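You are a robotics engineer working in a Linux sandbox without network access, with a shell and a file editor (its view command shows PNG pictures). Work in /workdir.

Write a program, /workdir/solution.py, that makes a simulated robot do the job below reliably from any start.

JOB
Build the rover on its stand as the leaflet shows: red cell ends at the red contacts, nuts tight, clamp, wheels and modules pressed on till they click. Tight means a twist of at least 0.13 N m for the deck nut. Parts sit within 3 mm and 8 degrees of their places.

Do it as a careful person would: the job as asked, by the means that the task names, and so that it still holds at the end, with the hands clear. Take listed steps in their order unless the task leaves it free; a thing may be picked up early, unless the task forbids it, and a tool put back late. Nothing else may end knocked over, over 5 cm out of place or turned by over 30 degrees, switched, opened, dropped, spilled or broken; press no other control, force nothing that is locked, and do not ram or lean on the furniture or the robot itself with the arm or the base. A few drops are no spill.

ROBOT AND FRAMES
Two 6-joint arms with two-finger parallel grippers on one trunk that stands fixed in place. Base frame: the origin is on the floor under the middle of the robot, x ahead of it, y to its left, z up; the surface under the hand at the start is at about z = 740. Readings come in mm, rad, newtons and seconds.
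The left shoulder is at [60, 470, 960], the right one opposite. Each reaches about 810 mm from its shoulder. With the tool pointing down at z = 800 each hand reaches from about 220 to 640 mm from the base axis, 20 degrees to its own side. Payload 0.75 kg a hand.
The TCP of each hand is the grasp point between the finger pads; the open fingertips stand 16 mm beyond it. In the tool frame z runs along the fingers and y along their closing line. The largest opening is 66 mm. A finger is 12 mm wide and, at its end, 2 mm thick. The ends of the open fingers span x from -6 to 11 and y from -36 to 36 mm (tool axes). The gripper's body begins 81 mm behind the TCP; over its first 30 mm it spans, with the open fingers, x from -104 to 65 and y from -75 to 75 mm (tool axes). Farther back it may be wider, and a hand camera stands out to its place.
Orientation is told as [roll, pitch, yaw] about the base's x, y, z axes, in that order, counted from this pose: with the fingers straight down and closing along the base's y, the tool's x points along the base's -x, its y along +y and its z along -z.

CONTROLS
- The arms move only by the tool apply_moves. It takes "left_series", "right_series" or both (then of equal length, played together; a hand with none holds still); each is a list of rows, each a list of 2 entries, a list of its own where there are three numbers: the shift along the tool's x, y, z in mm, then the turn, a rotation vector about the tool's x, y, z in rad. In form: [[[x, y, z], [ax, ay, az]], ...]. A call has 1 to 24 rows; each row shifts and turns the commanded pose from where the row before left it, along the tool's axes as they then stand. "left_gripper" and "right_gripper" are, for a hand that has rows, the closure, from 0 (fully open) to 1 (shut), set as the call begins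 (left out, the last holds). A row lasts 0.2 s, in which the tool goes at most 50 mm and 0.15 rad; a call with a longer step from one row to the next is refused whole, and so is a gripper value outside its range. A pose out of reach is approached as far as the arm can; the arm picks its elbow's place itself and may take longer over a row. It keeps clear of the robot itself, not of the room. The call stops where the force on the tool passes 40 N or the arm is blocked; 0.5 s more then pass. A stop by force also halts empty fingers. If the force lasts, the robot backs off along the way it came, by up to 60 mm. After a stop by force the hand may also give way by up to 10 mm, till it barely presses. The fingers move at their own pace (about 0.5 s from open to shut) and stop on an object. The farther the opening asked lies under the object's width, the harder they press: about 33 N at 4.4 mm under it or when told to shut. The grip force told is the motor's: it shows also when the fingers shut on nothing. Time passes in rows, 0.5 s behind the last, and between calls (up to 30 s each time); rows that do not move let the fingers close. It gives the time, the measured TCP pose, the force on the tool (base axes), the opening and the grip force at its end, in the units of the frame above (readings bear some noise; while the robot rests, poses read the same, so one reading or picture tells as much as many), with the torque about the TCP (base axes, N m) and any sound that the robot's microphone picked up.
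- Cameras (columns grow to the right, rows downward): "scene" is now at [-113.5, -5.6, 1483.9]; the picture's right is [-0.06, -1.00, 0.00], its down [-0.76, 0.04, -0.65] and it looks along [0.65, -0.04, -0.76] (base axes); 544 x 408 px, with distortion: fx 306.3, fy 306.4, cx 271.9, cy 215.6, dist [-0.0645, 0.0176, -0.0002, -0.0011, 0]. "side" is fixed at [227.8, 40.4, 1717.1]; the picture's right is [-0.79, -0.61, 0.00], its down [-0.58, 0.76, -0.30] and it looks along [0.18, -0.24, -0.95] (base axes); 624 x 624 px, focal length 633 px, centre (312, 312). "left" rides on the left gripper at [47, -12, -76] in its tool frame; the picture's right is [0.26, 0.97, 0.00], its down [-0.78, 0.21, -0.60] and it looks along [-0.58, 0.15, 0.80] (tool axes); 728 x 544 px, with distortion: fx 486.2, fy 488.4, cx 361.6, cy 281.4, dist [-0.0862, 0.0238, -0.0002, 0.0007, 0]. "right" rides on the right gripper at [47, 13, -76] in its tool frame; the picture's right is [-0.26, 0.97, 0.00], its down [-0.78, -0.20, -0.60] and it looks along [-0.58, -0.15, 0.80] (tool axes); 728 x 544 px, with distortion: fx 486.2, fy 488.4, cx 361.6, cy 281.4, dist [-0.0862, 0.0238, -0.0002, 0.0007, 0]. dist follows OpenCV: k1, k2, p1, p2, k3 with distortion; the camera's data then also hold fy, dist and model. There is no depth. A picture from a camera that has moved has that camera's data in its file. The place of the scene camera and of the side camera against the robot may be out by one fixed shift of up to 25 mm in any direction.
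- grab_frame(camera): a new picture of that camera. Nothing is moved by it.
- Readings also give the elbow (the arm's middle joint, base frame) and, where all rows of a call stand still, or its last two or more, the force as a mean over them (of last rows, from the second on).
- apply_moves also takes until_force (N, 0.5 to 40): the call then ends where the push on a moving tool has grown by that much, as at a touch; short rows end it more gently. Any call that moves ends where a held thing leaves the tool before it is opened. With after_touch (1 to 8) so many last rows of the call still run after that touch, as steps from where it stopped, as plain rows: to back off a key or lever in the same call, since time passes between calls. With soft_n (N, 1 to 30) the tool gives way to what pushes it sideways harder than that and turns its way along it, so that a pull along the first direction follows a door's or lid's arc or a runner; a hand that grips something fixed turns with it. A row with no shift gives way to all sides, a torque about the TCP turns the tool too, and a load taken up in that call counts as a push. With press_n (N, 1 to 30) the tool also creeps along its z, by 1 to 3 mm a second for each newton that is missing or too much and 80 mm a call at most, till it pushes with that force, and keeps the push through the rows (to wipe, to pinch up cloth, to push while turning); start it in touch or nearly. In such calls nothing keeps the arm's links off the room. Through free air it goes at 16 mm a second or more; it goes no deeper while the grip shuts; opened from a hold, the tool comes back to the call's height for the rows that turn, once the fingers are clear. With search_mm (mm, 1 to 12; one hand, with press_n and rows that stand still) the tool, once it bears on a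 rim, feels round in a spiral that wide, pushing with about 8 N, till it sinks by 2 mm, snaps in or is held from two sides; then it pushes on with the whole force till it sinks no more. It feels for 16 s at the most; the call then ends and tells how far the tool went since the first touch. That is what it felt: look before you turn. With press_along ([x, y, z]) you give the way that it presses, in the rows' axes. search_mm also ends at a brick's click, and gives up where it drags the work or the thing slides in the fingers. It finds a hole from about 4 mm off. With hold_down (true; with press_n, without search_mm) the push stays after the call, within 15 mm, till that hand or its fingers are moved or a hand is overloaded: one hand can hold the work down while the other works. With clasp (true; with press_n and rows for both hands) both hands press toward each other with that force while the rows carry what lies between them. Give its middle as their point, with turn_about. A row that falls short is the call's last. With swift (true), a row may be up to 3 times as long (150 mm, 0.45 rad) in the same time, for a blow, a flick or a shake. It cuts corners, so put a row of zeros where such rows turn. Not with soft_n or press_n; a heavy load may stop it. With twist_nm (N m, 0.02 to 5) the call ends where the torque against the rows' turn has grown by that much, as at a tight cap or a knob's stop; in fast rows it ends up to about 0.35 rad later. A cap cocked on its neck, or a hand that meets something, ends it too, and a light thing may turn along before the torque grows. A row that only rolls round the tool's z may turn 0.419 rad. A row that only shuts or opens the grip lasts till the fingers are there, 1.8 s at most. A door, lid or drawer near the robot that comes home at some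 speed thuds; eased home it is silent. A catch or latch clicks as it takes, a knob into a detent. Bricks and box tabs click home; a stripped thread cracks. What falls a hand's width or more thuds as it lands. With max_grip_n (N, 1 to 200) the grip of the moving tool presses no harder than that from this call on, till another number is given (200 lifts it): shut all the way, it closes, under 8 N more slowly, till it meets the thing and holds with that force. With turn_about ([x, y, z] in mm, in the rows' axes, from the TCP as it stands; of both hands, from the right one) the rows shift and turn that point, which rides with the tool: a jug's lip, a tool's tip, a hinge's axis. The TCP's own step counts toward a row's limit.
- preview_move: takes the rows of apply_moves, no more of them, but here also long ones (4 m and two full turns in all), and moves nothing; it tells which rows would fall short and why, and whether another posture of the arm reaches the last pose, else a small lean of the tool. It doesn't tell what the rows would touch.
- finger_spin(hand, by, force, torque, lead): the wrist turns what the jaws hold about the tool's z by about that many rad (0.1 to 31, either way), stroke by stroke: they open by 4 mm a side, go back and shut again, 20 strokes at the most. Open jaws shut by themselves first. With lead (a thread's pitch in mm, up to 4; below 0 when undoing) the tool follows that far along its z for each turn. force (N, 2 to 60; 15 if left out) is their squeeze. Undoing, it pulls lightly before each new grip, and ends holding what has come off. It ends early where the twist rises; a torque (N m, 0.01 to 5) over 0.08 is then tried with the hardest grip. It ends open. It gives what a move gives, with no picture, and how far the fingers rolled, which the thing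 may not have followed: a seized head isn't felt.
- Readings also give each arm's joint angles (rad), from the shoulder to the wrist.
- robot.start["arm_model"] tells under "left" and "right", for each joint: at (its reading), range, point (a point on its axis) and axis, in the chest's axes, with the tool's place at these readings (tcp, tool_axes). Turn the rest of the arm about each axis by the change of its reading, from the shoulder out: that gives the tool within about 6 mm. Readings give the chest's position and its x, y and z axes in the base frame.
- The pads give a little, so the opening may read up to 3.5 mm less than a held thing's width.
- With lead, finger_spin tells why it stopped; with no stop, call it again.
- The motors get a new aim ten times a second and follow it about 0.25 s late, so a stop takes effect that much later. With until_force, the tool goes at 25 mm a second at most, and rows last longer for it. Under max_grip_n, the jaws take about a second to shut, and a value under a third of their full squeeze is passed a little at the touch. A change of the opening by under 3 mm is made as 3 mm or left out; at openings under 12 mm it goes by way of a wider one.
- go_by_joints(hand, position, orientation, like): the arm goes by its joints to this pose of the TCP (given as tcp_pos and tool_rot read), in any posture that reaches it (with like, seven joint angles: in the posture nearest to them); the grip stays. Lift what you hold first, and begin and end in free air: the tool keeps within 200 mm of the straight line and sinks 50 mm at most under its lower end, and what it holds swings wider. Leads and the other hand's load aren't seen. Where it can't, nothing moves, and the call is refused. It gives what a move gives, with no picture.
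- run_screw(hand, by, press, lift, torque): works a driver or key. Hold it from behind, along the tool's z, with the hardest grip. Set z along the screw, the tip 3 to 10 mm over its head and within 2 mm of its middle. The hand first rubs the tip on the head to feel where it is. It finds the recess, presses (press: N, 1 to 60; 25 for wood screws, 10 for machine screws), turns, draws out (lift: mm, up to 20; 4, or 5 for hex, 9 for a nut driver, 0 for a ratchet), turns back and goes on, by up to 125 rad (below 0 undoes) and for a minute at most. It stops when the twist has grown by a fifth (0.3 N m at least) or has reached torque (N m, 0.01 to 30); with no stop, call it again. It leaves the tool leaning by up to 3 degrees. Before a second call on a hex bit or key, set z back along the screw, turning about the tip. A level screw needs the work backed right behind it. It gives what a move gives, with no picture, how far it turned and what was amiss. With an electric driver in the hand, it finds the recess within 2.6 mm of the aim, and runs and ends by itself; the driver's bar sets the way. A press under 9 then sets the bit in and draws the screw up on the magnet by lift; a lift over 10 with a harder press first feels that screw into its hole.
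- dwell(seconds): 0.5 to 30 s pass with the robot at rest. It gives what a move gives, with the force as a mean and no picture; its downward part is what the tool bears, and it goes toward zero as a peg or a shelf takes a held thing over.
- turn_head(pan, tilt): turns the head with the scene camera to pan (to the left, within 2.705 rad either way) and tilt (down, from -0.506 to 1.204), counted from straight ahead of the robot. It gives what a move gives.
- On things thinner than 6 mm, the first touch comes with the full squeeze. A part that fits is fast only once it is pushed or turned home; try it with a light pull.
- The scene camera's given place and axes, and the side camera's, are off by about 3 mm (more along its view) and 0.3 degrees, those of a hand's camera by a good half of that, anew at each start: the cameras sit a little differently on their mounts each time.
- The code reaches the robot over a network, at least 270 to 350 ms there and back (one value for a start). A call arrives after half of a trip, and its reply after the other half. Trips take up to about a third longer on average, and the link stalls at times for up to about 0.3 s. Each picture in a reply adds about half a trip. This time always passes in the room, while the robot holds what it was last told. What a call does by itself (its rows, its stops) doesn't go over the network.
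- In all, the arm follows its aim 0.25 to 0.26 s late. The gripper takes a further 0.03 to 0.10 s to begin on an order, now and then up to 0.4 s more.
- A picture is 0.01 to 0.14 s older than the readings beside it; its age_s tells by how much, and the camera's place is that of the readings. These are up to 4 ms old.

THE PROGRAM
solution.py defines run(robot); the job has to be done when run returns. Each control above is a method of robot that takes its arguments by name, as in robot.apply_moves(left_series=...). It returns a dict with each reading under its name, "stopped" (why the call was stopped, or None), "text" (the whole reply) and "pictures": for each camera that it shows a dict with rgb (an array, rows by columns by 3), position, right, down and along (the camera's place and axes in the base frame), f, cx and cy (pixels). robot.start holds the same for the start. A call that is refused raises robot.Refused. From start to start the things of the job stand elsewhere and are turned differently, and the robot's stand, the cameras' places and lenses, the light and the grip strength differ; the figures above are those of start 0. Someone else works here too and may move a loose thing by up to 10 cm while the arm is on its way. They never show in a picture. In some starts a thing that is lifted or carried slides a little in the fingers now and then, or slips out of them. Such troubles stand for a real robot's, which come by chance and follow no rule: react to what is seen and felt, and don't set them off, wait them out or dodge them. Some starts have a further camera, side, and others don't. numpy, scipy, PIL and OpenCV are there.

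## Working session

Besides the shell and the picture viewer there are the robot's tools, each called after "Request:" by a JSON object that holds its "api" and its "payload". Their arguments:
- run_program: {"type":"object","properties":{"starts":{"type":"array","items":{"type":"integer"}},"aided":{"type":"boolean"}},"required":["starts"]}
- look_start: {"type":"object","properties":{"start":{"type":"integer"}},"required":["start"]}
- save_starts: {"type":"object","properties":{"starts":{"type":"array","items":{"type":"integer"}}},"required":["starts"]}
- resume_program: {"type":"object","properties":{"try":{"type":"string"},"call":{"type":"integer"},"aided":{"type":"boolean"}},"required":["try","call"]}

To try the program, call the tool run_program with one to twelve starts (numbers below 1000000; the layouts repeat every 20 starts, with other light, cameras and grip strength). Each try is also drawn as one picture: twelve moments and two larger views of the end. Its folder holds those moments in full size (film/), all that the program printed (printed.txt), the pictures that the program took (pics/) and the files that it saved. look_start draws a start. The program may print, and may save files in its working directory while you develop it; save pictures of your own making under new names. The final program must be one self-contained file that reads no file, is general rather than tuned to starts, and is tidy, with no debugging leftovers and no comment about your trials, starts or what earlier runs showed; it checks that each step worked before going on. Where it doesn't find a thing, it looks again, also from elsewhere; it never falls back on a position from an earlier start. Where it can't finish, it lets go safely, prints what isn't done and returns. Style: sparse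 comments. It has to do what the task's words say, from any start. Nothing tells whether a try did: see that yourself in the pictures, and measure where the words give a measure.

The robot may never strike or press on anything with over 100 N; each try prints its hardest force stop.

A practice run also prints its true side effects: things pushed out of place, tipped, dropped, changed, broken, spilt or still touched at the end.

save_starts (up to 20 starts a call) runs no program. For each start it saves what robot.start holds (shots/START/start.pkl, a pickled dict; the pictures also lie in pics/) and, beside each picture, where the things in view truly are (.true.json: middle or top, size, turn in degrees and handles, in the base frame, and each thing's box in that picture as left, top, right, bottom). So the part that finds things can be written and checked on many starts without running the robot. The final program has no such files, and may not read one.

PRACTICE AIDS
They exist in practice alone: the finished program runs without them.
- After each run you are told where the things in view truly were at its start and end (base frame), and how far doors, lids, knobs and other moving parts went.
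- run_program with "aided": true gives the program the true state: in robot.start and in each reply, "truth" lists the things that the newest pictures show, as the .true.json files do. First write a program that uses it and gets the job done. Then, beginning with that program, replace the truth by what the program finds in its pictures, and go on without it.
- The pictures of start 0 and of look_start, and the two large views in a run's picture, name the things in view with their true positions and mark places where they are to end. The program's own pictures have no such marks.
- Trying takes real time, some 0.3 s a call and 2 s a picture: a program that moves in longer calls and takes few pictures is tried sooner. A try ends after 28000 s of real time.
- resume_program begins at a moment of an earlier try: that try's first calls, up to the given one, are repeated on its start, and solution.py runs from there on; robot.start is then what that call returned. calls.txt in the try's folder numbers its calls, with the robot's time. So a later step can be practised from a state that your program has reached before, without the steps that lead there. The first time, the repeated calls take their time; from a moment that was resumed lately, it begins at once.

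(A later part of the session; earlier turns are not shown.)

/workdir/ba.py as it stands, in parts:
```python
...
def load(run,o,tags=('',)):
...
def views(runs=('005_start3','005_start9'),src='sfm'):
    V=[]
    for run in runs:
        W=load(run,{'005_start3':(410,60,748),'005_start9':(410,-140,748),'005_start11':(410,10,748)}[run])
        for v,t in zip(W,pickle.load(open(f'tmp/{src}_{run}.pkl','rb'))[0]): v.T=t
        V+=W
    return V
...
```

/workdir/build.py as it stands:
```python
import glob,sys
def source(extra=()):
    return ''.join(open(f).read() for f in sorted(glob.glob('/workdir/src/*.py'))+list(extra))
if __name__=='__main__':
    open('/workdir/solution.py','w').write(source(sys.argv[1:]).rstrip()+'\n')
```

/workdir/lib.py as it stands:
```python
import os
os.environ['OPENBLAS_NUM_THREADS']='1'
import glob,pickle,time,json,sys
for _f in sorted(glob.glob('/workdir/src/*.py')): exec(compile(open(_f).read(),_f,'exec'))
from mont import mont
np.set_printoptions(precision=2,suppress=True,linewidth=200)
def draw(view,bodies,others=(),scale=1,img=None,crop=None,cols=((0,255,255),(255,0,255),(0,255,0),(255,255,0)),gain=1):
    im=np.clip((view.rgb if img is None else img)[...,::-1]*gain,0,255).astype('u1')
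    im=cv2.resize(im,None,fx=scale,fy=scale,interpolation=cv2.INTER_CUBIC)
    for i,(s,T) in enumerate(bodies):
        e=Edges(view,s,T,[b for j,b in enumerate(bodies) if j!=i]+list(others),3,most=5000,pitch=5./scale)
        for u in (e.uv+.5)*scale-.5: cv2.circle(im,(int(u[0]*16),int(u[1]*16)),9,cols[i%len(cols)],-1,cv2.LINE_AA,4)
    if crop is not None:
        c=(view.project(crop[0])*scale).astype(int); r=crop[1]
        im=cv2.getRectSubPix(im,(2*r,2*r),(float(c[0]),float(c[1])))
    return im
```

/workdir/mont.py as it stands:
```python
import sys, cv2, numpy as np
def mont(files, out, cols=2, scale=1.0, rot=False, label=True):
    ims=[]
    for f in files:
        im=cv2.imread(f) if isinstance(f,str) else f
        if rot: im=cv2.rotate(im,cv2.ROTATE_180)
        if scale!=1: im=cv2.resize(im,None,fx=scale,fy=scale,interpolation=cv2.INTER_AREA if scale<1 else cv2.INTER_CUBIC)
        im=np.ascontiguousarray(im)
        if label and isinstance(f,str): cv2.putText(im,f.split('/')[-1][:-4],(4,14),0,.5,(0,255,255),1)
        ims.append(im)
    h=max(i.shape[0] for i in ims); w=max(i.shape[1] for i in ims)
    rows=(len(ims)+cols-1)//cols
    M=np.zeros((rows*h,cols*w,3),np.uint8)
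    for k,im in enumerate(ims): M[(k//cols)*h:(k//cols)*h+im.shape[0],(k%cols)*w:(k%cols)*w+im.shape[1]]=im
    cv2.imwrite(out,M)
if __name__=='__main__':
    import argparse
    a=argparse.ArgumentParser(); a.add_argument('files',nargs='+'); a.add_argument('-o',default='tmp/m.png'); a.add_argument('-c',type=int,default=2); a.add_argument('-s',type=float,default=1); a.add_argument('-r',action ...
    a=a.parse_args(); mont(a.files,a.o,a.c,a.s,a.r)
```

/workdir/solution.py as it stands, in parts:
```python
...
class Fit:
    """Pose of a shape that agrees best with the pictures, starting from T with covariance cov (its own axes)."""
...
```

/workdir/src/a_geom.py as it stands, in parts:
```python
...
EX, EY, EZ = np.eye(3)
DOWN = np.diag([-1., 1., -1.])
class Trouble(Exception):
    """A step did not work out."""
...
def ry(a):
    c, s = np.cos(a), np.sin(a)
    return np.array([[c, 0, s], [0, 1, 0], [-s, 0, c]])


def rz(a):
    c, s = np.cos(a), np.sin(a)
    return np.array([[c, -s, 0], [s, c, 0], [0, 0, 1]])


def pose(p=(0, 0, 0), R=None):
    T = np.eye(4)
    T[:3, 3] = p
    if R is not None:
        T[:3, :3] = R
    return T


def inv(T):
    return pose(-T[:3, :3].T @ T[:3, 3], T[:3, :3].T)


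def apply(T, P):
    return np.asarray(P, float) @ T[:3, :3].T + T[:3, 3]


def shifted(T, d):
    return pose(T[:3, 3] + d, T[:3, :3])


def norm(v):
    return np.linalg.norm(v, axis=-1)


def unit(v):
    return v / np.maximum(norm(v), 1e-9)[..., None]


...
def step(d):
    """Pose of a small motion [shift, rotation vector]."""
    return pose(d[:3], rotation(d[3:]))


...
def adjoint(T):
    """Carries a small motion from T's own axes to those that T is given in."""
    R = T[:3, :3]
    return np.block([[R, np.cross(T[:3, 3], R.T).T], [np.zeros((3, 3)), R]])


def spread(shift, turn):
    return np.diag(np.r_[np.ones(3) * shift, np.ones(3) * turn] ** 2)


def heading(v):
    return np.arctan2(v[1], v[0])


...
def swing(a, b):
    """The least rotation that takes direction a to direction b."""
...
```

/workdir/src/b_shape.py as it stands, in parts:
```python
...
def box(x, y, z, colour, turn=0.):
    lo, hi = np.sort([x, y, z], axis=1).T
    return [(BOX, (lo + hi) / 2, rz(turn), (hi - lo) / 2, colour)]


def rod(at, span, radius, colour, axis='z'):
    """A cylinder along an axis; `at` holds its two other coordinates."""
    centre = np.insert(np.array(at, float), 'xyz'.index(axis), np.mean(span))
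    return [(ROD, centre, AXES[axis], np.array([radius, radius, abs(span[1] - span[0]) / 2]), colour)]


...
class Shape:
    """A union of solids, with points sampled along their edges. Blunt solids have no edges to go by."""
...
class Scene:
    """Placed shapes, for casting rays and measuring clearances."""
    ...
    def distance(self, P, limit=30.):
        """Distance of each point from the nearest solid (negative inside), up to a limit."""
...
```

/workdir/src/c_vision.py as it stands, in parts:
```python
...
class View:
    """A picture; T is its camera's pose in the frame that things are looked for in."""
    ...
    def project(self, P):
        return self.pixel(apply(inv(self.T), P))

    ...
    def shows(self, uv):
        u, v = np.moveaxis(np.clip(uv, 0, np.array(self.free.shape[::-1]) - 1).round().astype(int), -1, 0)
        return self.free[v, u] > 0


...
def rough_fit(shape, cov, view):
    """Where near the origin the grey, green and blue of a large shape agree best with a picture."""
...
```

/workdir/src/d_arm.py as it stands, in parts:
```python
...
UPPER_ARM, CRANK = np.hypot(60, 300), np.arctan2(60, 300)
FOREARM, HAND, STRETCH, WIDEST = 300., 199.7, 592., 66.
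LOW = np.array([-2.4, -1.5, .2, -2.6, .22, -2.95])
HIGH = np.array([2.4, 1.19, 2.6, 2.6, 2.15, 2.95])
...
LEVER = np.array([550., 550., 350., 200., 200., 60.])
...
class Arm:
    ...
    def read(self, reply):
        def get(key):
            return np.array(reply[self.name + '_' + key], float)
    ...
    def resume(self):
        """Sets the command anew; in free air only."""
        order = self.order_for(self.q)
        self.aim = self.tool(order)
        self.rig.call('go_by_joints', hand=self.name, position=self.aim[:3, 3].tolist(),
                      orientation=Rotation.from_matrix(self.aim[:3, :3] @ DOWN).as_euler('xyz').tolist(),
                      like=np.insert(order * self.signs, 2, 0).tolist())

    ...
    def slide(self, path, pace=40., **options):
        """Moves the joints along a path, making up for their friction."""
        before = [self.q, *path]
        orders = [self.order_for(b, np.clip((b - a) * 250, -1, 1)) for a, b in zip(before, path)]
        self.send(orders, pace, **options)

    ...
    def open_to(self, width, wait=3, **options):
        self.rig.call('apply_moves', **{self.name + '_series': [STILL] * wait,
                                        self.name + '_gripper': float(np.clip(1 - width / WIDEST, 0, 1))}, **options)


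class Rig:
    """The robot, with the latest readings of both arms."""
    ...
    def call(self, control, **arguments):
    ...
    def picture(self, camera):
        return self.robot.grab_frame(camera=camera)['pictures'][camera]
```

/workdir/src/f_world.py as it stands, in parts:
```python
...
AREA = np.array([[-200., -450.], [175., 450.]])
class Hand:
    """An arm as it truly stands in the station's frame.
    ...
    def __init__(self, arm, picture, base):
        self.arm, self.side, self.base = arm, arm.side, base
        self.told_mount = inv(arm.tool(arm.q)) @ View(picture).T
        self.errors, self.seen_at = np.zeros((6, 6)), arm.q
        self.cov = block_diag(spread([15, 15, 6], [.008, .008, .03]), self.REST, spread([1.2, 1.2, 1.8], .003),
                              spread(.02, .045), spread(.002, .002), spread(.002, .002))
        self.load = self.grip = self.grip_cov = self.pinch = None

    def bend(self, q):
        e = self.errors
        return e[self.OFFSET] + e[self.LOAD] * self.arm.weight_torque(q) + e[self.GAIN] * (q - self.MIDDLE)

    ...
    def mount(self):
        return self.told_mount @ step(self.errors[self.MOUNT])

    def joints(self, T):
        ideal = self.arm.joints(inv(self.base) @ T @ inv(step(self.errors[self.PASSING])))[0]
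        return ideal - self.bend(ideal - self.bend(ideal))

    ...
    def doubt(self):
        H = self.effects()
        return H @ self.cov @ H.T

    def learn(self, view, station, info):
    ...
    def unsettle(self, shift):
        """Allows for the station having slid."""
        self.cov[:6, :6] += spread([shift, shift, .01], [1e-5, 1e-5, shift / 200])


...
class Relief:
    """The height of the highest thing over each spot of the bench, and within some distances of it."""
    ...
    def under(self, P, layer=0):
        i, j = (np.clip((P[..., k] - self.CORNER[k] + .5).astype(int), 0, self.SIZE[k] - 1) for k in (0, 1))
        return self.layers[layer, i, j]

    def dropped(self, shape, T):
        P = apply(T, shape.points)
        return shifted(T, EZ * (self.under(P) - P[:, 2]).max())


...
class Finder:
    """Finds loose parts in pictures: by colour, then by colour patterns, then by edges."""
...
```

View /workdir/tmp/m.png

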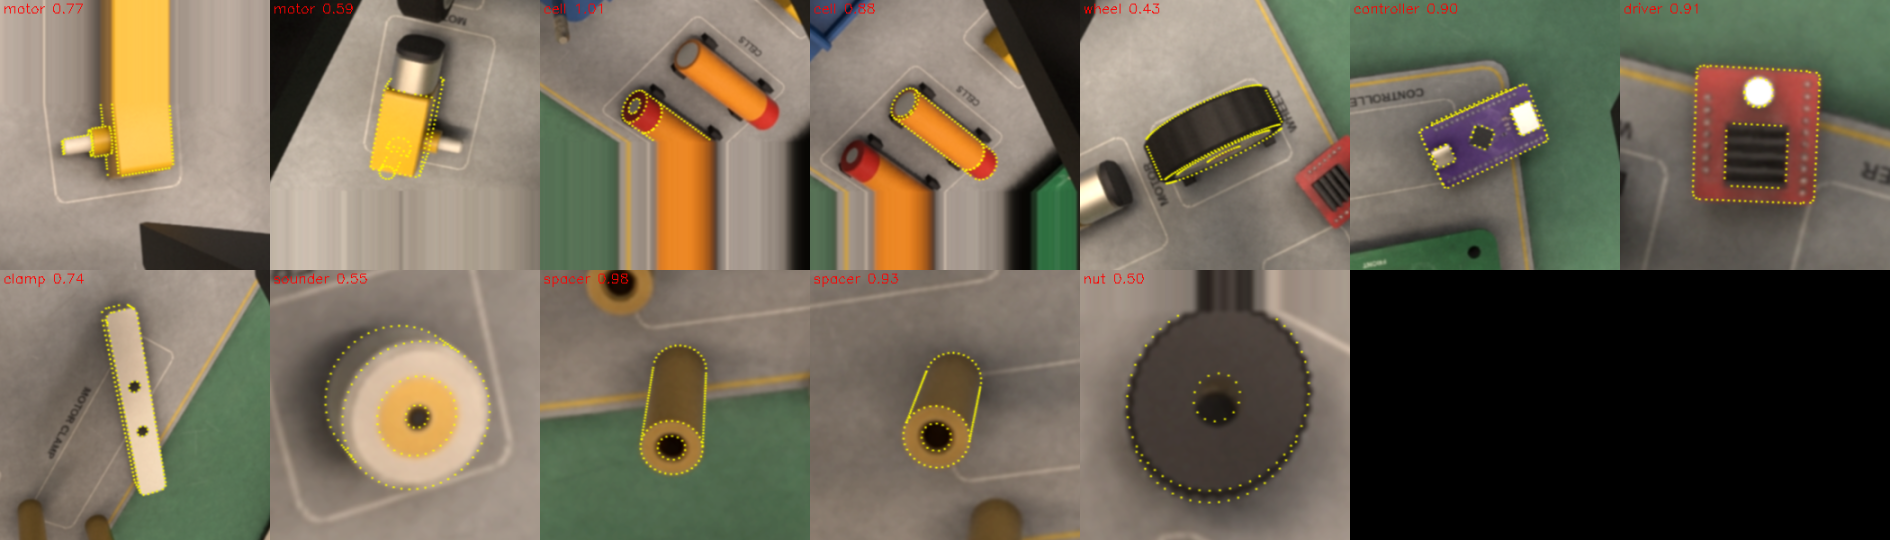

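```bash
cd /workdir && cat > src/g_plan.py <<'E'


# ---------------------------------------------------------------- planning

PAD_X = 3.3
FINGER = np.array([[-81, -20, 20, 16, 36], [-60, -26, 33, 6, 29], [-45, -22, 27, 4.5, 24], [0, -7.5, 13.7, 0, 7.8],
                   [16, -2.4, 9, 0, 2]])
PALM = [((-21, 21), (-76, 76), (-112, -79)), ((-36, 32), (-36, 36), (-150, -104)), ((45, 65), (-23, 23), (-92, -73)),
        ((-114, -62), (-23, 23), (-143, -102)), ((-32, 32), (-32, 32), (-235, -150))]
DEPTHS = {6: 0., 10: .1, 13: .6, 15: 1.6}
HEADROOM = np.array([0, 1.2, 3, 4, 6, 12])
REGRASP = 4.


def spaced(low, high, pitch):
    return np.linspace(low, high, int(np.ceil((high - low) / pitch)) + 1)


@lru_cache(maxsize=None)
def gripper(inner, outer):
    """Points on the gripper while it opens from one width to another, and the relief layer that each is tried on."""
    rows = []
    for z in (16, 13, 10, 6, 2, -2, -7, -12, -20, -28, -36, -45, -53, -60, -70, -80):
        x0, x1, y0, y1 = (np.interp(z, FINGER[:, 0], column) for column in FINGER.T[1:])
        rows += [(x, side * y, z, 1 if z > -15 else 3) for x in spaced(x0, x1, 3.2 if z > -15 else 11)
                 for y in (y0 + inner / 2, y1 + outer / 2) for side in BOTH]
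    for spans in PALM:
        P = np.array(list(itertools.product(*[spaced(*s, 22) for s in spans])))
        rows += [(*p, 4) for p in P[((P == P.min(0)) | (P == P.max(0))).sum(1) > 1]]
    rows = np.array(rows, np.float32)
    return rows[:, :3], rows[:, 3].astype(int)


def carried(tools, P):
    return P @ tools[:, :3, :3].transpose(0, 2, 1).astype(np.float32) + tools[:, None, :3, 3].astype(np.float32)


def crowding(relief, tools, inner, outer, roomy=0):
    """How deep the gripper, with its margins, dips into things at each tool pose; negative where it is clear."""
    P, layer = gripper(round(inner), round(outer))
    dips = [np.zeros(0)]
    for first in range(0, len(tools), 500):
        X = carried(tools[first:first + 500], P)
        dips.append((relief.under(X, layer + roomy) + HEADROOM[layer + roomy] - X[..., 2]).max(1))
    return np.concatenate(dips)


def strain(hand, tools):
    """How awkward tool poses are for an arm; infinite out of its reach."""
    q, far = hand.arm.joints(inv(hand.base) @ tools)
    q = q - hand.bend(hand.arm.q)
    margin = np.minimum(q - LOW, HIGH - q)
    bent = q[:, 2] - CRANK
    cost = 1.5 * (np.maximum(.95 - bent, 0) / .4) ** 2 + .6 * (np.maximum(1 - margin / .25, 0) ** 2).sum(1)
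    return np.where((margin.min(1) > .03) & (bent > .45) & (far > 250), cost, np.inf)


def sight(hand, tools):
    """The line from the camera to the fingertips."""
    return tools[..., :3, :3] @ unit(10 * EZ - hand.mount[:3, 3])


class Grasps:
    """All the ways to hold a kind of part: tool poses in its frame."""

    def __init__(self, kind):
        scene, rows = Scene([(kind.shape, np.eye(4))]), []
        for n, (middle, closing, width) in enumerate(kind.pinches):
            tried = [(swing(EY, closing) @ rz(flip) @ ry(a), depth)
                     for flip in (0, PI) for a in np.arange(36) * PI / 18 for depth in DEPTHS]
            poses = np.array([pose(middle - R @ [PAD_X, 0, depth], R) for R, depth in tried])
            P, layer = gripper(round(width + 2), round(width + 6))
            gaps = [scene.distance(X, 5.) - 1.5 * (layer - 1) - .3 for X in carried(poses, P).astype(float)]
            rows += [(T, n, width, DEPTHS[depth]) for T, gap, (_, depth) in zip(poses, gaps, tried) if gap.min() > 0]
        self.poses, self.pinch, self.width, self.cost = (np.array(c) for c in zip(*rows))
        self.kind = kind

    def costs(self, hand, T, relief=None, lift=30 * EZ):
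        """The cost of each grasp on a part at T, and the like pose of the part that it is least for.

        Without a relief the part is taken to lie in the open.
        """
        alike = self.kind.alike(T)
        a, g = np.nonzero(alike[:, 2, :3] @ self.poses[:, :3, 2].T < -.42)
        tools = alike[a] @ self.poses[g]
        cost = strain(hand, tools)
        keep = cost < np.inf
        a, g, tools, cost = a[keep], g[keep], tools[keep], cost[keep]
        raised = tools.copy()
        raised[:, :3, 3] += lift
        cost = np.maximum(cost, .6 * strain(hand, raised)) + .5 * np.arccos(-tools[:, 2, 2].clip(-1, 1)) ** 2
        cost += np.arccos(-sight(hand, tools)[:, 2].clip(-1, 1)) ** 2 + 1.5 * tools[:, 2, 1] ** 2
        for width in np.unique(self.width[g]):
            k = np.flatnonzero((self.width[g] == width) & (cost < np.inf))
            if relief is None:
                P, layer = gripper(round(width), round(width + 6))
                rim = np.union1d(ConvexHull(P).vertices, np.flatnonzero(P[:, 2] == 16))
                low = (tools[k, 2, :3] @ P[rim].T + tools[k, 2, 3:] - HEADROOM[layer[rim]]).min(1)
                cost[k[low < apply(T, self.kind.shape.hull)[:, 2].min()]] = np.inf
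            else:
                clear = crowding(relief, tools[k], width, width + 5) < 0
                cost[k[~clear]] = np.inf
                cost[k[clear]] += np.clip(crowding(relief, tools[k[clear]], width, width + 9, 1) / 4, 0, 1)
        table = np.full((len(alike), len(self.poses)), np.inf)
        table[a, g] = cost
        return table.min(0), alike[table.argmin(0)]


grasps_of = lru_cache(maxsize=None)(Grasps)


def parking_spots(relief, kind, hands, most=7):
    """Level, empty spots, well apart, that are handy for both arms."""
    P = np.array([(x, y, 0.) for x in np.arange(-185, 150, 8) for y in np.arange(-400, 401, 8)])
    ring = np.array([(r * np.cos(a), r * np.sin(a), 0) for r in spaced(0, kind.size * .9, 6) for a in np.arange(24) * PI / 12])
    P[:, 2] = relief.under(P)
    level = (P[:, 2] < .5) & (P[:, 0] - kind.size > AREA[0, 0] + 15)
    for layer in (0, 2):
        level &= np.abs(relief.under(P[:, None] + ring, layer) - P[:, 2:]).max(1) < .5
    P = P[level]
    cost = np.max([norm(P - apply(h.base, h.arm.shoulder)) for h in hands], 0) - 3 * P[:, 2]
    cost += relief.under(P[:, None] + ring * (1 + 25 / kind.size), 3).max(1) * 2
    spots = []
    while len(spots) < most and (cost < np.inf).any():
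        spots.append(P[cost.argmin()])
        cost = np.where(norm(P - spots[-1]) < 50 + 12 * len(spots), np.inf, cost)
    return spots


def plan_carry(hands, relief, kind, start, goal, lift, dislike=None):
    """The first move of the cheapest chain of grasps that takes a part to its goal.

    Gives the hand, the grasp's number, the part's pose now and after the move, and whether that is the goal.
    """
    grasps = grasps_of(kind)

    def row(T, *more):
        costs, poses = zip(*[grasps.costs(hand, T, *more) for hand in hands])
        return np.concatenate(costs), np.concatenate(poses)
    own = np.tile(grasps.cost, len(hands))
    (first, starts), (last, goals) = row(start, relief), row(goal, relief, lift)
    first = first + own + (0 if dislike is None else dislike)
    if not min(first.min(), last.min()) < np.inf or max(first.min(), last.min()) == np.inf:
        raise Trouble(f'no grasp reaches the {kind.name}' + ("'s place" if first.min() < np.inf else ''))
    stops, fees = [], []
    if (first + last).min() > first.min() + last.min() + REGRASP + 1:
        for spot, (n, rest) in itertools.product(parking_spots(relief, kind, hands), enumerate(kind.rests)):
            for yaw in np.arange(1 if kind.round and abs(rest[2]) > .99 else 18) * PI / 9:
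                stops.append(relief.dropped(kind.shape, pose(spot, rz(yaw) @ swing(rest, EZ))))
                fees.append(REGRASP + .7 * n)
    table, checked = np.array([row(T)[0] for T in stops]).reshape(len(stops), len(own)), {}
    while True:
        onward, stop_for, next_grasp = last, np.full(len(own), -1), None
        for _ in range(3 * bool(stops)):
            next_grasp = (table + own + onward).argmin(1)
            through = table + ((table + own + onward).min(1) + fees)[:, None]
            stop_for = np.where(through.min(0) < last, through.argmin(0), -1)
            onward = np.minimum(through.min(0), last)
        k = (first + onward).argmin()
        if (first + onward)[k] == np.inf:
            raise Trouble(f'no way to bring the {kind.name} to its place')
        chain = [stop_for[k]]
        while chain[-1] >= 0 and len(chain) < 4:
            chain.append(stop_for[next_grasp[chain[-1]]])
        fresh = [s for s in chain if s >= 0 and s not in checked]
        if not fresh:
            break
        for s in fresh:
            table[s], checked[s] = row(stops[s], relief)
    hand, g = divmod(k, len(grasps.poses))
    plan_carry.note = (first + onward)[k], len(chain) - 1
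    return hands[hand], g, starts[k], goals[k] if chain[0] < 0 else checked[chain[0]][k], chain[0] < 0


LOOKS = np.array([rz(lean) @ ry(tilt) @ rz(roll - lean) @ DOWN for tilt in np.arange(5) * .22
                  for lean in np.arange(16 if tilt else 1) * PI / 8 for roll in np.arange(12) * PI / 6])


def plan_look(hands, relief, point, distance, along=-EZ):
    """The hand and the tool pose that show a point best from a distance."""
    options = []
    for hand in hands:
        tools = np.tile(np.eye(4), (len(LOOKS), 1, 1))
        aim = apply(hand.mount, np.array([0, .07, 1]) * distance)
        tools[:, :3, :3], tools[:, :3, 3] = LOOKS, point - LOOKS @ aim
        cost = strain(hand, tools) + 5 * np.arccos((LOOKS @ hand.mount[:3, 2] @ unit(along)).clip(-1, 1)) ** 2
        cost += .15 * np.abs(hand.arm.joints(inv(hand.base) @ tools)[0] - hand.arm.q).max(1)
        k = np.flatnonzero(cost < np.inf)
        cost[k[crowding(relief, tools[k], WIDEST, WIDEST, 1) > -15]] = np.inf
        options.append((cost.min(), hand, tools[cost.argmin()]))
    cost, hand, tool = min(options, key=lambda o: o[0])
    if cost == np.inf:
        raise Trouble('no pose to look from')
    return hand, tool


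def plan_route(hand, relief, goal):
    """Joint angles to pass on the way to a tool pose, clear of everything."""
    def raised(T, height):
        inward = unit((apply(hand.base, hand.arm.shoulder) - T[:3, 3]) * [1, 1, 0])
        tools = np.array([shifted(T, height * EZ + pull * inward) for pull in (0, .3 * height, .7 * height, height)])
        return [hand.joints(T) for T in tools[strain(hand, tools) < np.inf][:1]] if height else []

    def dip(path):
        q = np.vstack([np.linspace(a, b, 2 + int(np.abs(b - a) @ LEVER / 18)) for a, b in zip(path, path[1:])])
        tools = np.array([hand.tool(k) for k in q])
        dips = crowding(relief, tools, hand.arm.width, hand.arm.width, 1)
        if hand.load:
            X = carried(tools, apply(hand.grip, hand.load.kind.shape.points[::4]))
            dips = np.maximum(dips, (relief.under(X, 2) - X[..., 2]).max(1))
        from_ends = [norm(tools[:, :3, 3] - tools[k, :3, 3]) + 60 * norm(q - q[k]) for k in (0, -1)]
        allowed = np.max([np.maximum(dips[k] + 1.5 - .25 * d, -14) for k, d in zip((0, -1), from_ends)], 0)
        return (dips - allowed).max()
    here, end, tried = hand.tool(), hand.joints(goal), []
    for up, down in sorted(itertools.product((0, 35, 80, 150), repeat=2), key=sum):
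        path = [*raised(here, up), *raised(goal, down), end]
        tried.append((dip([hand.arm.q, *path]), path))
        if tried[-1][0] < 0:
            return path
    for via in (hand.idle, (hand.idle + end) / 2):
        path = [*raised(here, 80), via, *raised(goal, 80), end]
        tried.append((dip([hand.arm.q, *path]), path))
    depth, path = min(tried, key=lambda t: t[0])
    if depth > 10:
        raise Trouble('no clear way for the arm')
    return path
E
cat > src/h_bench.py <<'E'


# ---------------------------------------------------------------- looking and moving about

KIT = {DECK: 1, MOTOR: 2, CELL: 2, CONTROLLER: 1, DRIVER: 1, WHEEL: 2, RANGE: 1, CLAMP: 1, SOUNDER: 1, SPACER: 4, NUT: 4}
FRAME = Shape(box((-300, 185), (-700, 700), (700, 840), DARK) + sum([rod((60, 470 * s), (840, 1000), 95, DARK) for s in BOTH], []))
ORIGIN = np.eye(4)


class Bench:
    """The two hands, and the things on the table as far as they have been seen."""

    def __init__(self, rig):
        self.rig, self.parts, self.views, self.active = rig, [], [], None
        self.finder = Finder([(STATION, ORIGIN), (TABLE, ORIGIN), (STAND, ORIGIN)])
        self.cells = np.array([(x, y, 5.) for x in np.arange(-185, 161, 15) for y in np.arange(-435, 436, 15)])
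        self.hands, self._relief = [], (None, None)

    def bodies(self, *but):
        held = {hand.load: hand.tool() @ hand.grip for hand in self.hands if hand.load}
        return [(p.kind.shape, held.get(p, p.T)) for p in self.parts if p not in but]

    def relief(self, *but):
        base = self.hands[0].base
        frame = pose((base[:3, 3] / 8).round() * 8, rz(round(heading(base[:, 0]) / .03) * .03))
        bodies = self.bodies(*but, *[hand.load for hand in self.hands])
        bodies += [(STATION, ORIGIN), (SURROUNDS, ORIGIN), (FRAME, frame)]
        key = b''.join(T.tobytes() for _, T in bodies)
        if key != self._relief[0]:
            self._relief = key, Relief(bodies)
        return self._relief[1]

    def begin(self):
        """Clears the head's view, finds the station, and lets each hand find it too."""
        rig, start = self.rig, self.rig.robot.start
        self.hands = [Hand(arm, start['pictures'][arm.name], pose([-480, 0, -748])) for arm in rig.arms]
        for hand in self.hands:
            hand.arm.resume()
            hand.arm.slide([hand.idle], **{hand.arm.name + '_gripper': 0.})
        for pan, tilt in ((0, .95), (-.3, .8), (.3, .8)):
            rig.call('turn_head', pan=pan, tilt=tilt)
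            view = View(rig.picture('scene'))
            view.T = self.hands[0].base @ view.T
            station, score = rough_fit(BENCH, spread([100, 150, 3], [.005, .005, .25]), view)
            if score > .25:
                break
        else:
            raise Trouble('the station is not to be seen')
        for hand in self.hands:
            hand.base = inv(station) @ hand.base
        for hand in self.hands:
            for k in range(5):
                self.turn_to(np.array([-20, hand.side * (70 - 20 * k), 0]), 290 - 15 * k, [hand], rz(2. * k) @ [.1 * k, 0, -1])
                if self.look(hand, True).sure:
                    break
            else:
                raise Trouble(f'the {hand.arm.name} hand does not find the station')

    def use(self, hand):
        """Sends the other hand out of the way."""
        if self.active not in (None, hand):
            self.rest(self.active)
        self.active = hand

    def rest(self, hand):
        self.go(hand, hand.tool(hand.idle))

    def go(self, hand, tool, pace=45.):
        hand.arm.slide(plan_route(hand, self.relief(), tool), pace)

    def turn_to(self, point, distance, hands=None, along=-EZ):
        hand, tool = plan_look(hands or self.hands, self.relief(), point, distance, along)
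        self.use(hand)
        if hand.arm.width < WIDEST - 3:
            hand.arm.open_to(WIDEST)
        self.go(hand, tool)
        return hand

    def look(self, hand, first=False):
        """Takes a picture and finds from it where the hand truly is."""
        view = hand.view(self.rig.picture(hand.arm.name))
        others = self.bodies() + [(TABLE, ORIGIN), (STAND, ORIGIN)]
        T, cov = ORIGIN, hand.doubt()
        if first:
            T, cov = rough_fit(BENCH, cov, view)[0], cov / 40
        fit = Fit(STATION, T, cov, [view], others)
        if fit.share < .45 and fit.count > 100 and not first:
            slid = Fit(STATION, T, cov + spread([5, 5, .5], [.002, .002, .025]), [view], others)
            if slid.share > max(.35, 1.2 * fit.share):
                fit = slid
                for each in self.hands:
                    each.unsettle(5.)
        view.sure, view.fit = fit.share > .3 and fit.count > 40, fit
        if view.sure:
            hand.learn(view, fit.T, fit.info * min(1, 150 / fit.count))
        return view

    def cover(self, views):
        """How well each cell of the table has been seen."""
        seen = np.zeros(len(self.cells))
        for view in views:
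            sight_ = self.cells - view.T[:3, 3]
            shown = np.all([view.shows(view.project(self.cells + d)) for d in 14 * np.r_[np.eye(3), -np.eye(3)[:2]]], 0)
            seen += shown * np.clip(2.5 * -unit(sight_)[:, 2] - 1.1, 0, 1) * np.clip((420 - norm(sight_)) / 130, 0, 1)
        return seen

    def scan(self, need, views, most):
        """Looks at the table till its cells have been seen as often as needed."""
        near = np.exp(-.5 * (norm(self.cells[:, None] - self.cells) / 55) ** 2)
        aimed = np.zeros(len(self.cells))
        for _ in range(most):
            lack = near @ np.clip(need - self.cover(views), 0, 1) / near.sum(1).max() / (1 + 2 * aimed)
            if lack.max() < .1:
                break
            k = (lack * (1 + 3 * (self.cells[:, 1] * self.active.side > -60) * (lack > .1))).argmax()
            aimed += near[k]
            hand = self.turn_to(self.cells[k], 235, along=rz(2.4 * len(views)) @ [.2, 0, -1])
            view = self.look(hand)
            if view.sure:
                views.append(view)
        return views
E
python3 - <<'E'
s=open('/workdir/src/f_world.py').read()
s=s.replace("        self.load = self.grip = self.grip_cov = self.pinch = None\n","        self.load = self.grip = None\n        self.idle = arm.joints(pose([270, 440 * arm.side, 1030], DOWN))[0]\n")
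open('/workdir/src/f_world.py','w').write(s)
E
cat > exp/v1.py <<'E'


import os, pickle, time
def run(robot):
    t=time.time(); out=open('out.txt','w'); np.set_printoptions(precision=2,suppress=True,linewidth=200)
    b=Bench(Rig(robot)); look=b.look; V=[]
    def logged(hand,first=False):
        v=look(hand,first); print(hand.arm.name,v.sure,v.fit.count,round(v.fit.share,2),v.T[:3,3],v.T[:3,2],round(time.time()-t),file=out,flush=True); del v.fit; V.append(v.__dict__); return v
    b.look=logged
    try:
        b.begin(); views=b.scan(1.5,[],20)
    finally:
        pickle.dump((V,[(h.base,h.errors,h.told_mount,h.cov) for h in b.hands]),open('views.pkl','wb'))
E
python3 build.py exp/v1.py && python3 -c "import solution"
```

```text
(no output)
```

Request:
{"api": "run_program", "payload": {"starts": [0,10]}}

```text
start 0: the program ran to its end; ended at 84 s after 49 calls; force stops 0; side effects: none; picture: runs/014_start0/film.png
truly, at the start (base frame, mm): gear motor middle [446.0, 9.0, 759.0], turned 167.0 degrees; rover cell middle [526.0, 10.0, 757.0], turned 9.0 degrees; gear motor middle [446.0, -289.0, 759.0], turned 13.0 degrees; rover cell middle [566.0, 10.0, 757.0], turned -171.0 degrees; deck spacer middle [555.0, -401.0, 765.0], turned 28.0 degrees; deck spacer middle [407.0, -462.0, 765.0], turned -79.0 degrees; deck spacer middle [306.0, -341.0, 746.0], turned -88.0 degrees; deck spacer middle [378.0, -413.0, 765.0], turned 166.0 degrees; rover deck middle [483.0, 135.0, 772.0], turned -90.0 degrees; rover wheel middle [372.0, 2.0, 774.0], turned 77.0 degrees; rover wheel middle [372.0, -282.0, 774.0], turned 104.0 degrees; motor clamp middle [570.0, -232.0, 753.0], turned 98.0 degrees; deck nut middle [412.0, -350.0,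 754.0], turned -90.0 degrees; deck nut middle [412.0, -400.0, 754.0], turned -90.0 degrees; deck nut middle [364.0, -350.0, 754.0], turned -90.0 degrees; deck nut middle [337.0, -467.0, 754.0], turned -151.0 degrees
truly, at the end (base frame, mm): gear motor middle [446.0, 9.0, 759.0], turned 167.0 degrees; rover cell middle [526.0, 10.0, 757.0], turned 9.0 degrees; gear motor middle [446.0, -289.0, 759.0], turned 13.0 degrees; rover cell middle [566.0, 10.0, 757.0], turned -171.0 degrees; deck spacer middle [555.0, -401.0, 765.0], turned 28.0 degrees; deck spacer middle [407.0, -462.0, 765.0], turned -79.0 degrees; deck spacer middle [306.0, -341.0, 746.0], turned -88.0 degrees; deck spacer middle [378.0, -413.0, 765.0], turned 166.0 degrees; rover deck middle [483.0, 135.0, 772.0], turned -90.0 degrees; rover wheel middle [372.0, 2.0, 774.0], turned 77.0 degrees; rover wheel middle [372.0, -282.0, 774.0], turned 104.0 degrees; motor clamp middle [570.0, -232.0, 753.0], turned 98.0 degrees; deck nut middle [412.0, -350.0, 754.0], turned -90.0 degrees; deck nut middle [412.0, -400.0, 754.0], turned -90.0 degrees; deck nut middle [364.0, -350.0, 754.0], turned -90.0 degrees; deck nut middle [337.0, -467.0, 754.0], turned -151.0 degrees

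start 10: the program ran to its end; ended at 101 s after 55 calls; force stops 0; side effects: none; picture: runs/014_start10/film.png
truly, at the start (base frame, mm): gear motor middle [546.0, 159.0, 759.0], turned 167.0 degrees; rover cell middle [626.0, 160.0, 757.0], turned 9.0 degrees; gear motor middle [546.0, -139.0, 759.0], turned 13.0 degrees; rover cell middle [666.0, 160.0, 757.0], turned -171.0 degrees; deck spacer middle [667.0, -251.0, 765.0], turned 25.0 degrees; deck spacer middle [604.0, -348.0, 757.0], turned 156.0 degrees; deck spacer middle [455.0, -183.0, 765.0], turned 124.0 degrees; deck spacer middle [520.0, -312.0, 765.0], turned 27.0 degrees; rover deck middle [583.0, 285.0, 772.0], turned -90.0 degrees; rover wheel middle [472.0, 152.0, 774.0], turned 77.0 degrees; rover wheel middle [472.0, -132.0, 774.0], turned 104.0 degrees; motor clamp middle [633.0, -105.0, 753.0], turned -132.0 degrees; deck nut middle [514.0, -189.0, 754.0], turned 77.0 degrees; deck nut middle [525.0, -265.0, 754.0], turned 165.0 degrees; deck nut middle [472.0, -233.0, 754.0], turned -55.0 degrees; deck nut middle [449.0, -328.0, 754.0], turned -44.0 degrees
truly, at the end (base frame, mm): gear motor middle [546.0, 159.0, 759.0], turned 167.0 degrees; rover cell middle [626.0, 160.0, 757.0], turned 9.0 degrees; gear motor middle [546.0, -139.0, 759.0], turned 13.0 degrees; rover cell middle [666.0, 160.0, 757.0], turned -171.0 degrees; deck spacer middle [667.0, -251.0, 765.0], turned 25.0 degrees; deck spacer middle [604.0, -348.0, 757.0], turned 156.0 degrees; deck spacer middle [455.0, -183.0, 765.0], turned 124.0 degrees; deck spacer middle [520.0, -312.0, 765.0], turned 27.0 degrees; rover deck middle [583.0, 285.0, 772.0], turned -90.0 degrees; rover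 wheel middle [472.0, 152.0, 774.0], turned 77.0 degrees; rover wheel middle [472.0, -132.0, 774.0], turned 104.0 degrees; motor clamp middle [633.0, -105.0, 753.0], turned -132.0 degrees; deck nut middle [514.0, -189.0, 754.0], turned 77.0 degrees; deck nut middle [525.0, -265.0, 754.0], turned 165.0 degrees; deck nut middle [472.0, -233.0, 754.0], turned -55.0 degrees; deck nut middle [449.0, -328.0, 754.0], turned -44.0 degrees
```

```bash
cd /workdir && cat runs/014_start0/out.txt; echo; cat runs/014_start10/out.txt; ls runs/014_start0/pics | head -30; python3 mont.py runs/014_start0/pics/0*[tf].png -c 6 -s .42
```

```text
left True 900 0.35 [-82.87 129.73 273.79] [ 0.15 -0.27 -0.95] 6
right False 651 0.07 [-30.71 -58.69 288.64] [-0.02  0.01 -1.  ] 9
right True 848 0.44 [-37.49 -43.13 280.47] [-0.06  0.05 -1.  ] 11
right True 900 0.6 [-70.56   8.21 230.04] [ 0.21 -0.01 -0.98] 12
right True 900 0.67 [  25.48 -284.21  235.05] [-0.17  0.16 -0.97] 13
right True 369 0.77 [-102.07 -336.56  238.13] [-0.03 -0.15 -0.99] 15
right True 900 0.64 [  43.66 -153.47  232.4 ] [ 0.19  0.14 -0.97] 16
right True 567 0.71 [ 175.57 -333.57  224.91] [-0.27 -0.06 -0.96] 17
right True 900 0.55 [-185.5    90.37  232.62] [ 0.14 -0.14 -0.98] 19
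right True 602 0.73 [-111.46 -178.91  237.88] [-0.17  0.17 -0.97] 20
right True 900 0.57 [137.03  55.82 238.19] [ 0.02  0.01 -1.  ] 22
left True 619 0.68 [-97.92 273.4  228.57] [ 0.28  0.09 -0.95] 24
left True 900 0.61 [ 79.06 181.82 233.  ] [-0.19 -0.14 -0.97] 26
left True 469 0.74 [122.82 353.36 239.91] [ 0.02 -0.01 -1.  ] 27
left True 327 0.7 [-123.13  326.21  229.87] [ 0.    0.21 -0.98] 29
left True 489 0.66 [-104.23  187.31  234.89] [-0.15 -0.03 -0.99] 30
left True 497 0.67 [-20.93 402.16 237.52] [ 0.09  0.01 -1.  ] 31
right True 634 0.72 [-106.38 -314.98  235.16] [-0.17  0.19 -0.97] 33
right True 771 0.78 [ 133.46 -203.51  228.26] [-0.   -0.21 -0.98] 35
right True 698 0.75 [ -18.23 -448.68  237.41] [ 0.17  0.17 -0.97] 36

left False 900 0.18 [-39.02  48.31 285.48] [ 0.08  0.01 -1.  ] 6
left True 900 0.58 [-32.72  44.12 267.84] [ 0.01 -0.02 -1.  ] 8
right True 900 0.58 [-42.09 -40.23 279.79] [ 0.08 -0.01 -1.  ] 11
right True 900 0.58 [-38.34 -28.29 232.79] [ 0.16  0.19 -0.97] 12
right True 900 0.66 [  35.56 -294.25  231.86] [-0.18  0.14 -0.97] 13
right True 900 0.61 [-116.64  -70.93  229.49] [ 0.   -0.21 -0.98] 15
right True 590 0.7 [  72.29 -392.37  237.26] [ 0.17  0.17 -0.97] 16
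right True 493 0.7 [ -86.11 -368.95  235.9 ] [-0.15  0.03 -0.99] 17
left True 900 0.53 [-194.94   65.52  230.08] [ 0.19 -0.13 -0.97] 19
left True 688 0.75 [ -8.43 239.   229.09] [-0.    0.21 -0.98] 21
left True 900 0.61 [ 65.33 210.19 232.01] [ 0.16 -0.19 -0.97] 22
left True 501 0.74 [-169.27  332.46  232.36] [ 0.14  0.14 -0.98] 24
right True 900 0.57 [ 110.49 -154.49  210.71] [ 0.15  0.46 -0.87] 26
right True 613 0.79 [  72.3  -141.54  232.98] [ 0.25 -0.16 -0.96] 28
right True 429 0.69 [  -2.25 -486.24  230.96] [-0.    0.21 -0.98] 29
right True 486 0.73 [-117.78 -219.53  232.22] [-0.19 -0.14 -0.97] 30
right True 900 0.6 [-32.87 -65.78 231.54] [ 0.25 -0.16 -0.96] 32
left True 181 0.69 [132.59 360.84 237.21] [-0.01  0.09 -1.  ] 36
left True 900 0.66 [-88.21 233.4  236.91] [ 0.04 -0.15 -0.99] 38
left True 226 0.84 [101.8  233.49 229.81] [ 0.25  0.16 -0.96] 39
left True 325 0.84 [-61.01 321.48 231.07] [-0.21  0.   -0.98] 40
left True 900 0.58 [-177.78  158.04  235.38] [ 0.04 -0.15 -0.99] 41
000_left.json
000_left.png
000_right.json
000_right.png
000_scene.json
000_scene.png
000_side.json
000_side.png
007_scene.json
007_scene.png
009_left.json
009_left.png
013_right.json
013_right.png
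015_right.json
015_right.png
018_right.json
018_right.png
020_right.json
020_right.png
023_right.json
023_right.png
025_right.json
025_right.png
028_right.json
028_right.png
030_right.json
030_right.png
033_right.json
033_right.png
```

View /workdir/tmp/m.png

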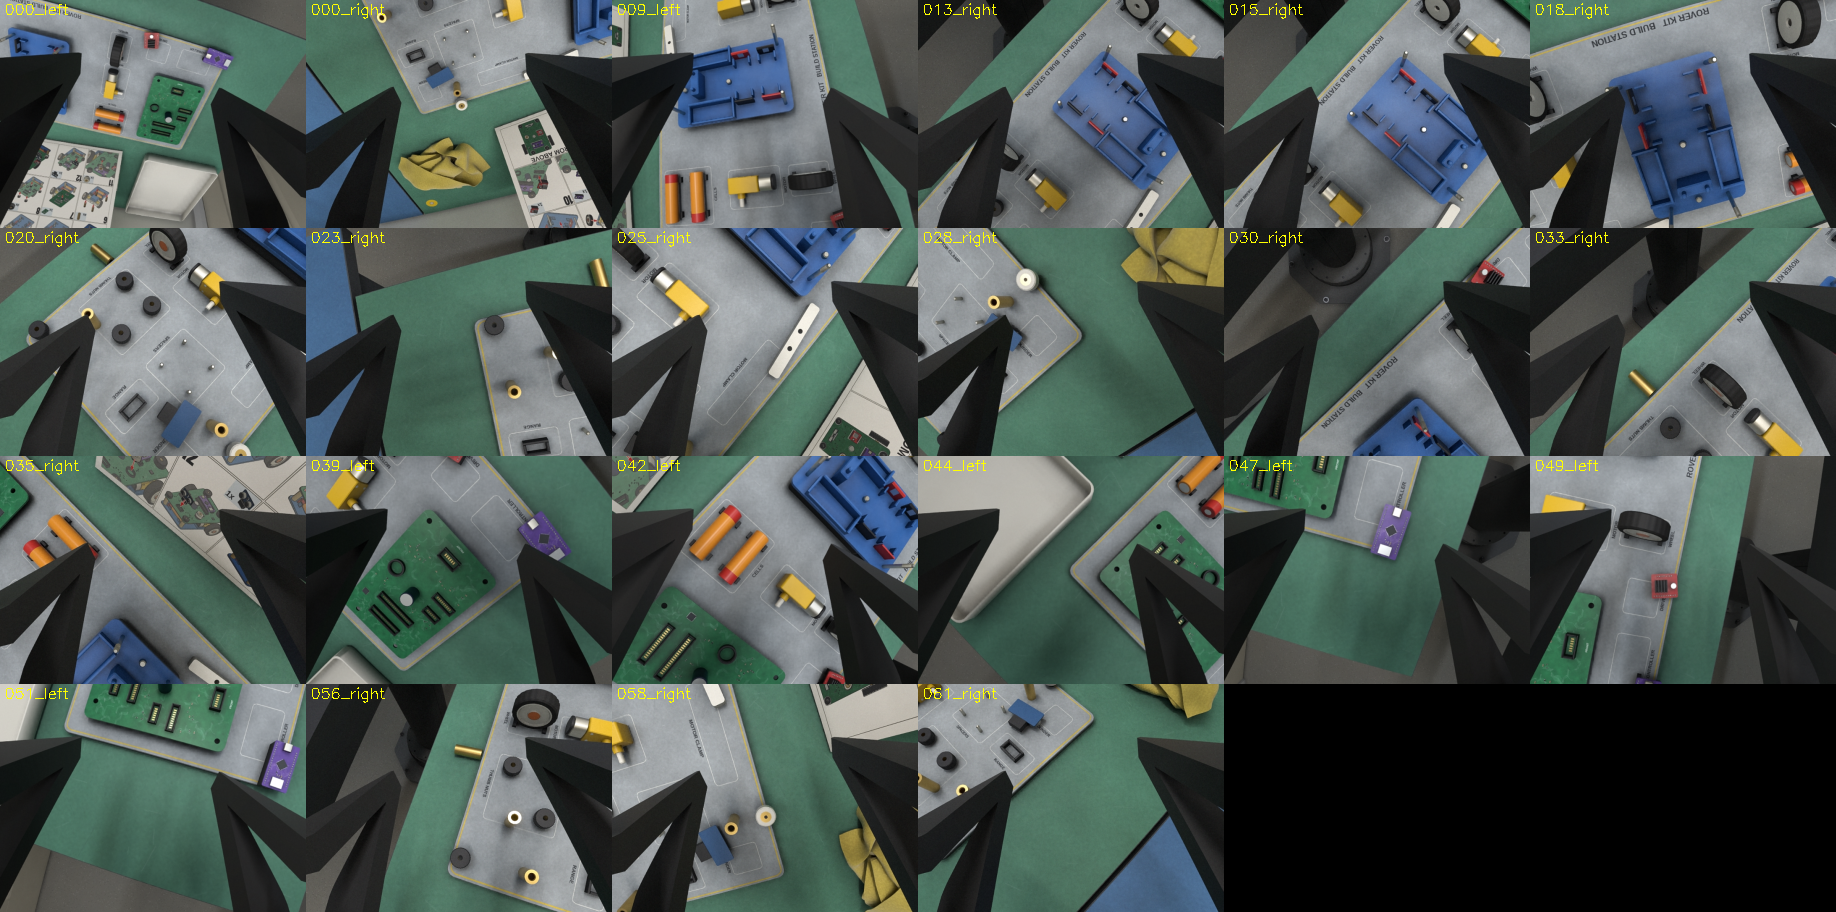

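```bash
cd /workdir && cat > tmp/x.py <<'E'
from lib import *
def pic(f):
    d=json.load(open(f[:-4]+'.json')); d['rgb']=cv2.imread(f)[...,::-1]; return d
for run in ('014_start0','014_start10'):
    V,H=pickle.load(open(f'runs/{run}/views.pkl','rb'))
    for d in V[:3]:
        v=View.__new__(View); v.__dict__.update(d); T0=v.T.copy(); A=adjoint(v.T@pose([0,0,-100])); S=A@spread(12,.06)@A.T+spread([15,15,5],[.005,.005,.03]); 
        for seed in range(3):
            v.T=step(np.random.default_rng(seed).multivariate_normal(np.zeros(6),S*.7))@T0 if d['sure'] else T0; t=time.time()
            T,sc=rough_fit(BENCH,S,v); r=[]
            for k in (20,40,200):
                f=Fit(STATION,T,S/k,[v],[(TABLE,ORIGIN)],tries=3000); T=f.T; r.append(f.share)
            print(d['sure'],'%.2f'%sc,np.array(r),'%.1f'%(time.time()-t))
E
./py tmp/x.py
```

```text
True 0.21 [0.58 0.58 0.58] 0.8
True 0.18 [0.55 0.56 0.56] 0.6
True 0.20 [0.55 0.56 0.56] 0.7
False 0.18 [0.55 0.57 0.57] 0.7
False 0.18 [0.55 0.57 0.57] 0.7
False 0.18 [0.55 0.57 0.57] 0.7
True 0.21 [0.57 0.57 0.57] 0.6
True 0.18 [0.59 0.6  0.6 ] 0.7
True 0.20 [0.61 0.61 0.61] 0.7
False 0.17 [0.58 0.6  0.6 ] 0.7
False 0.17 [0.58 0.6  0.6 ] 0.7
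False 0.17 [0.58 0.6  0.6 ] 0.7
True 0.20 [0.56 0.57 0.57] 0.7
True 0.21 [0.59 0.6  0.61] 0.7
True 0.19 [0.19 0.61 0.62] 0.6
True 0.20 [0.54 0.54 0.54] 0.7
True 0.21 [0.56 0.56 0.56] 0.6
True 0.22 [0.57 0.56 0.56] 0.7
```

```bash
cd /workdir && python3 - <<'E'
s=open('/workdir/src/h_bench.py').read()
s=s.replace("""            T, cov = rough_fit(BENCH, cov, view)[0], cov / 40
""","""            T, cov = rough_fit(BENCH, cov, view)[0], cov / 20
            for _ in range(3):
                T = Fit(STATION, T, cov, [view], others, tries=3000).T
""").replace("view.sure, view.fit = fit.share > .3 and fit.count > 40, fit","view.sure, view.fit = fit.share > (.42 if first else .3) and fit.count > 40, fit")
open('/workdir/src/h_bench.py','w').write(s)
E
python3 build.py exp/v1.py
```

```text
(no output)
```

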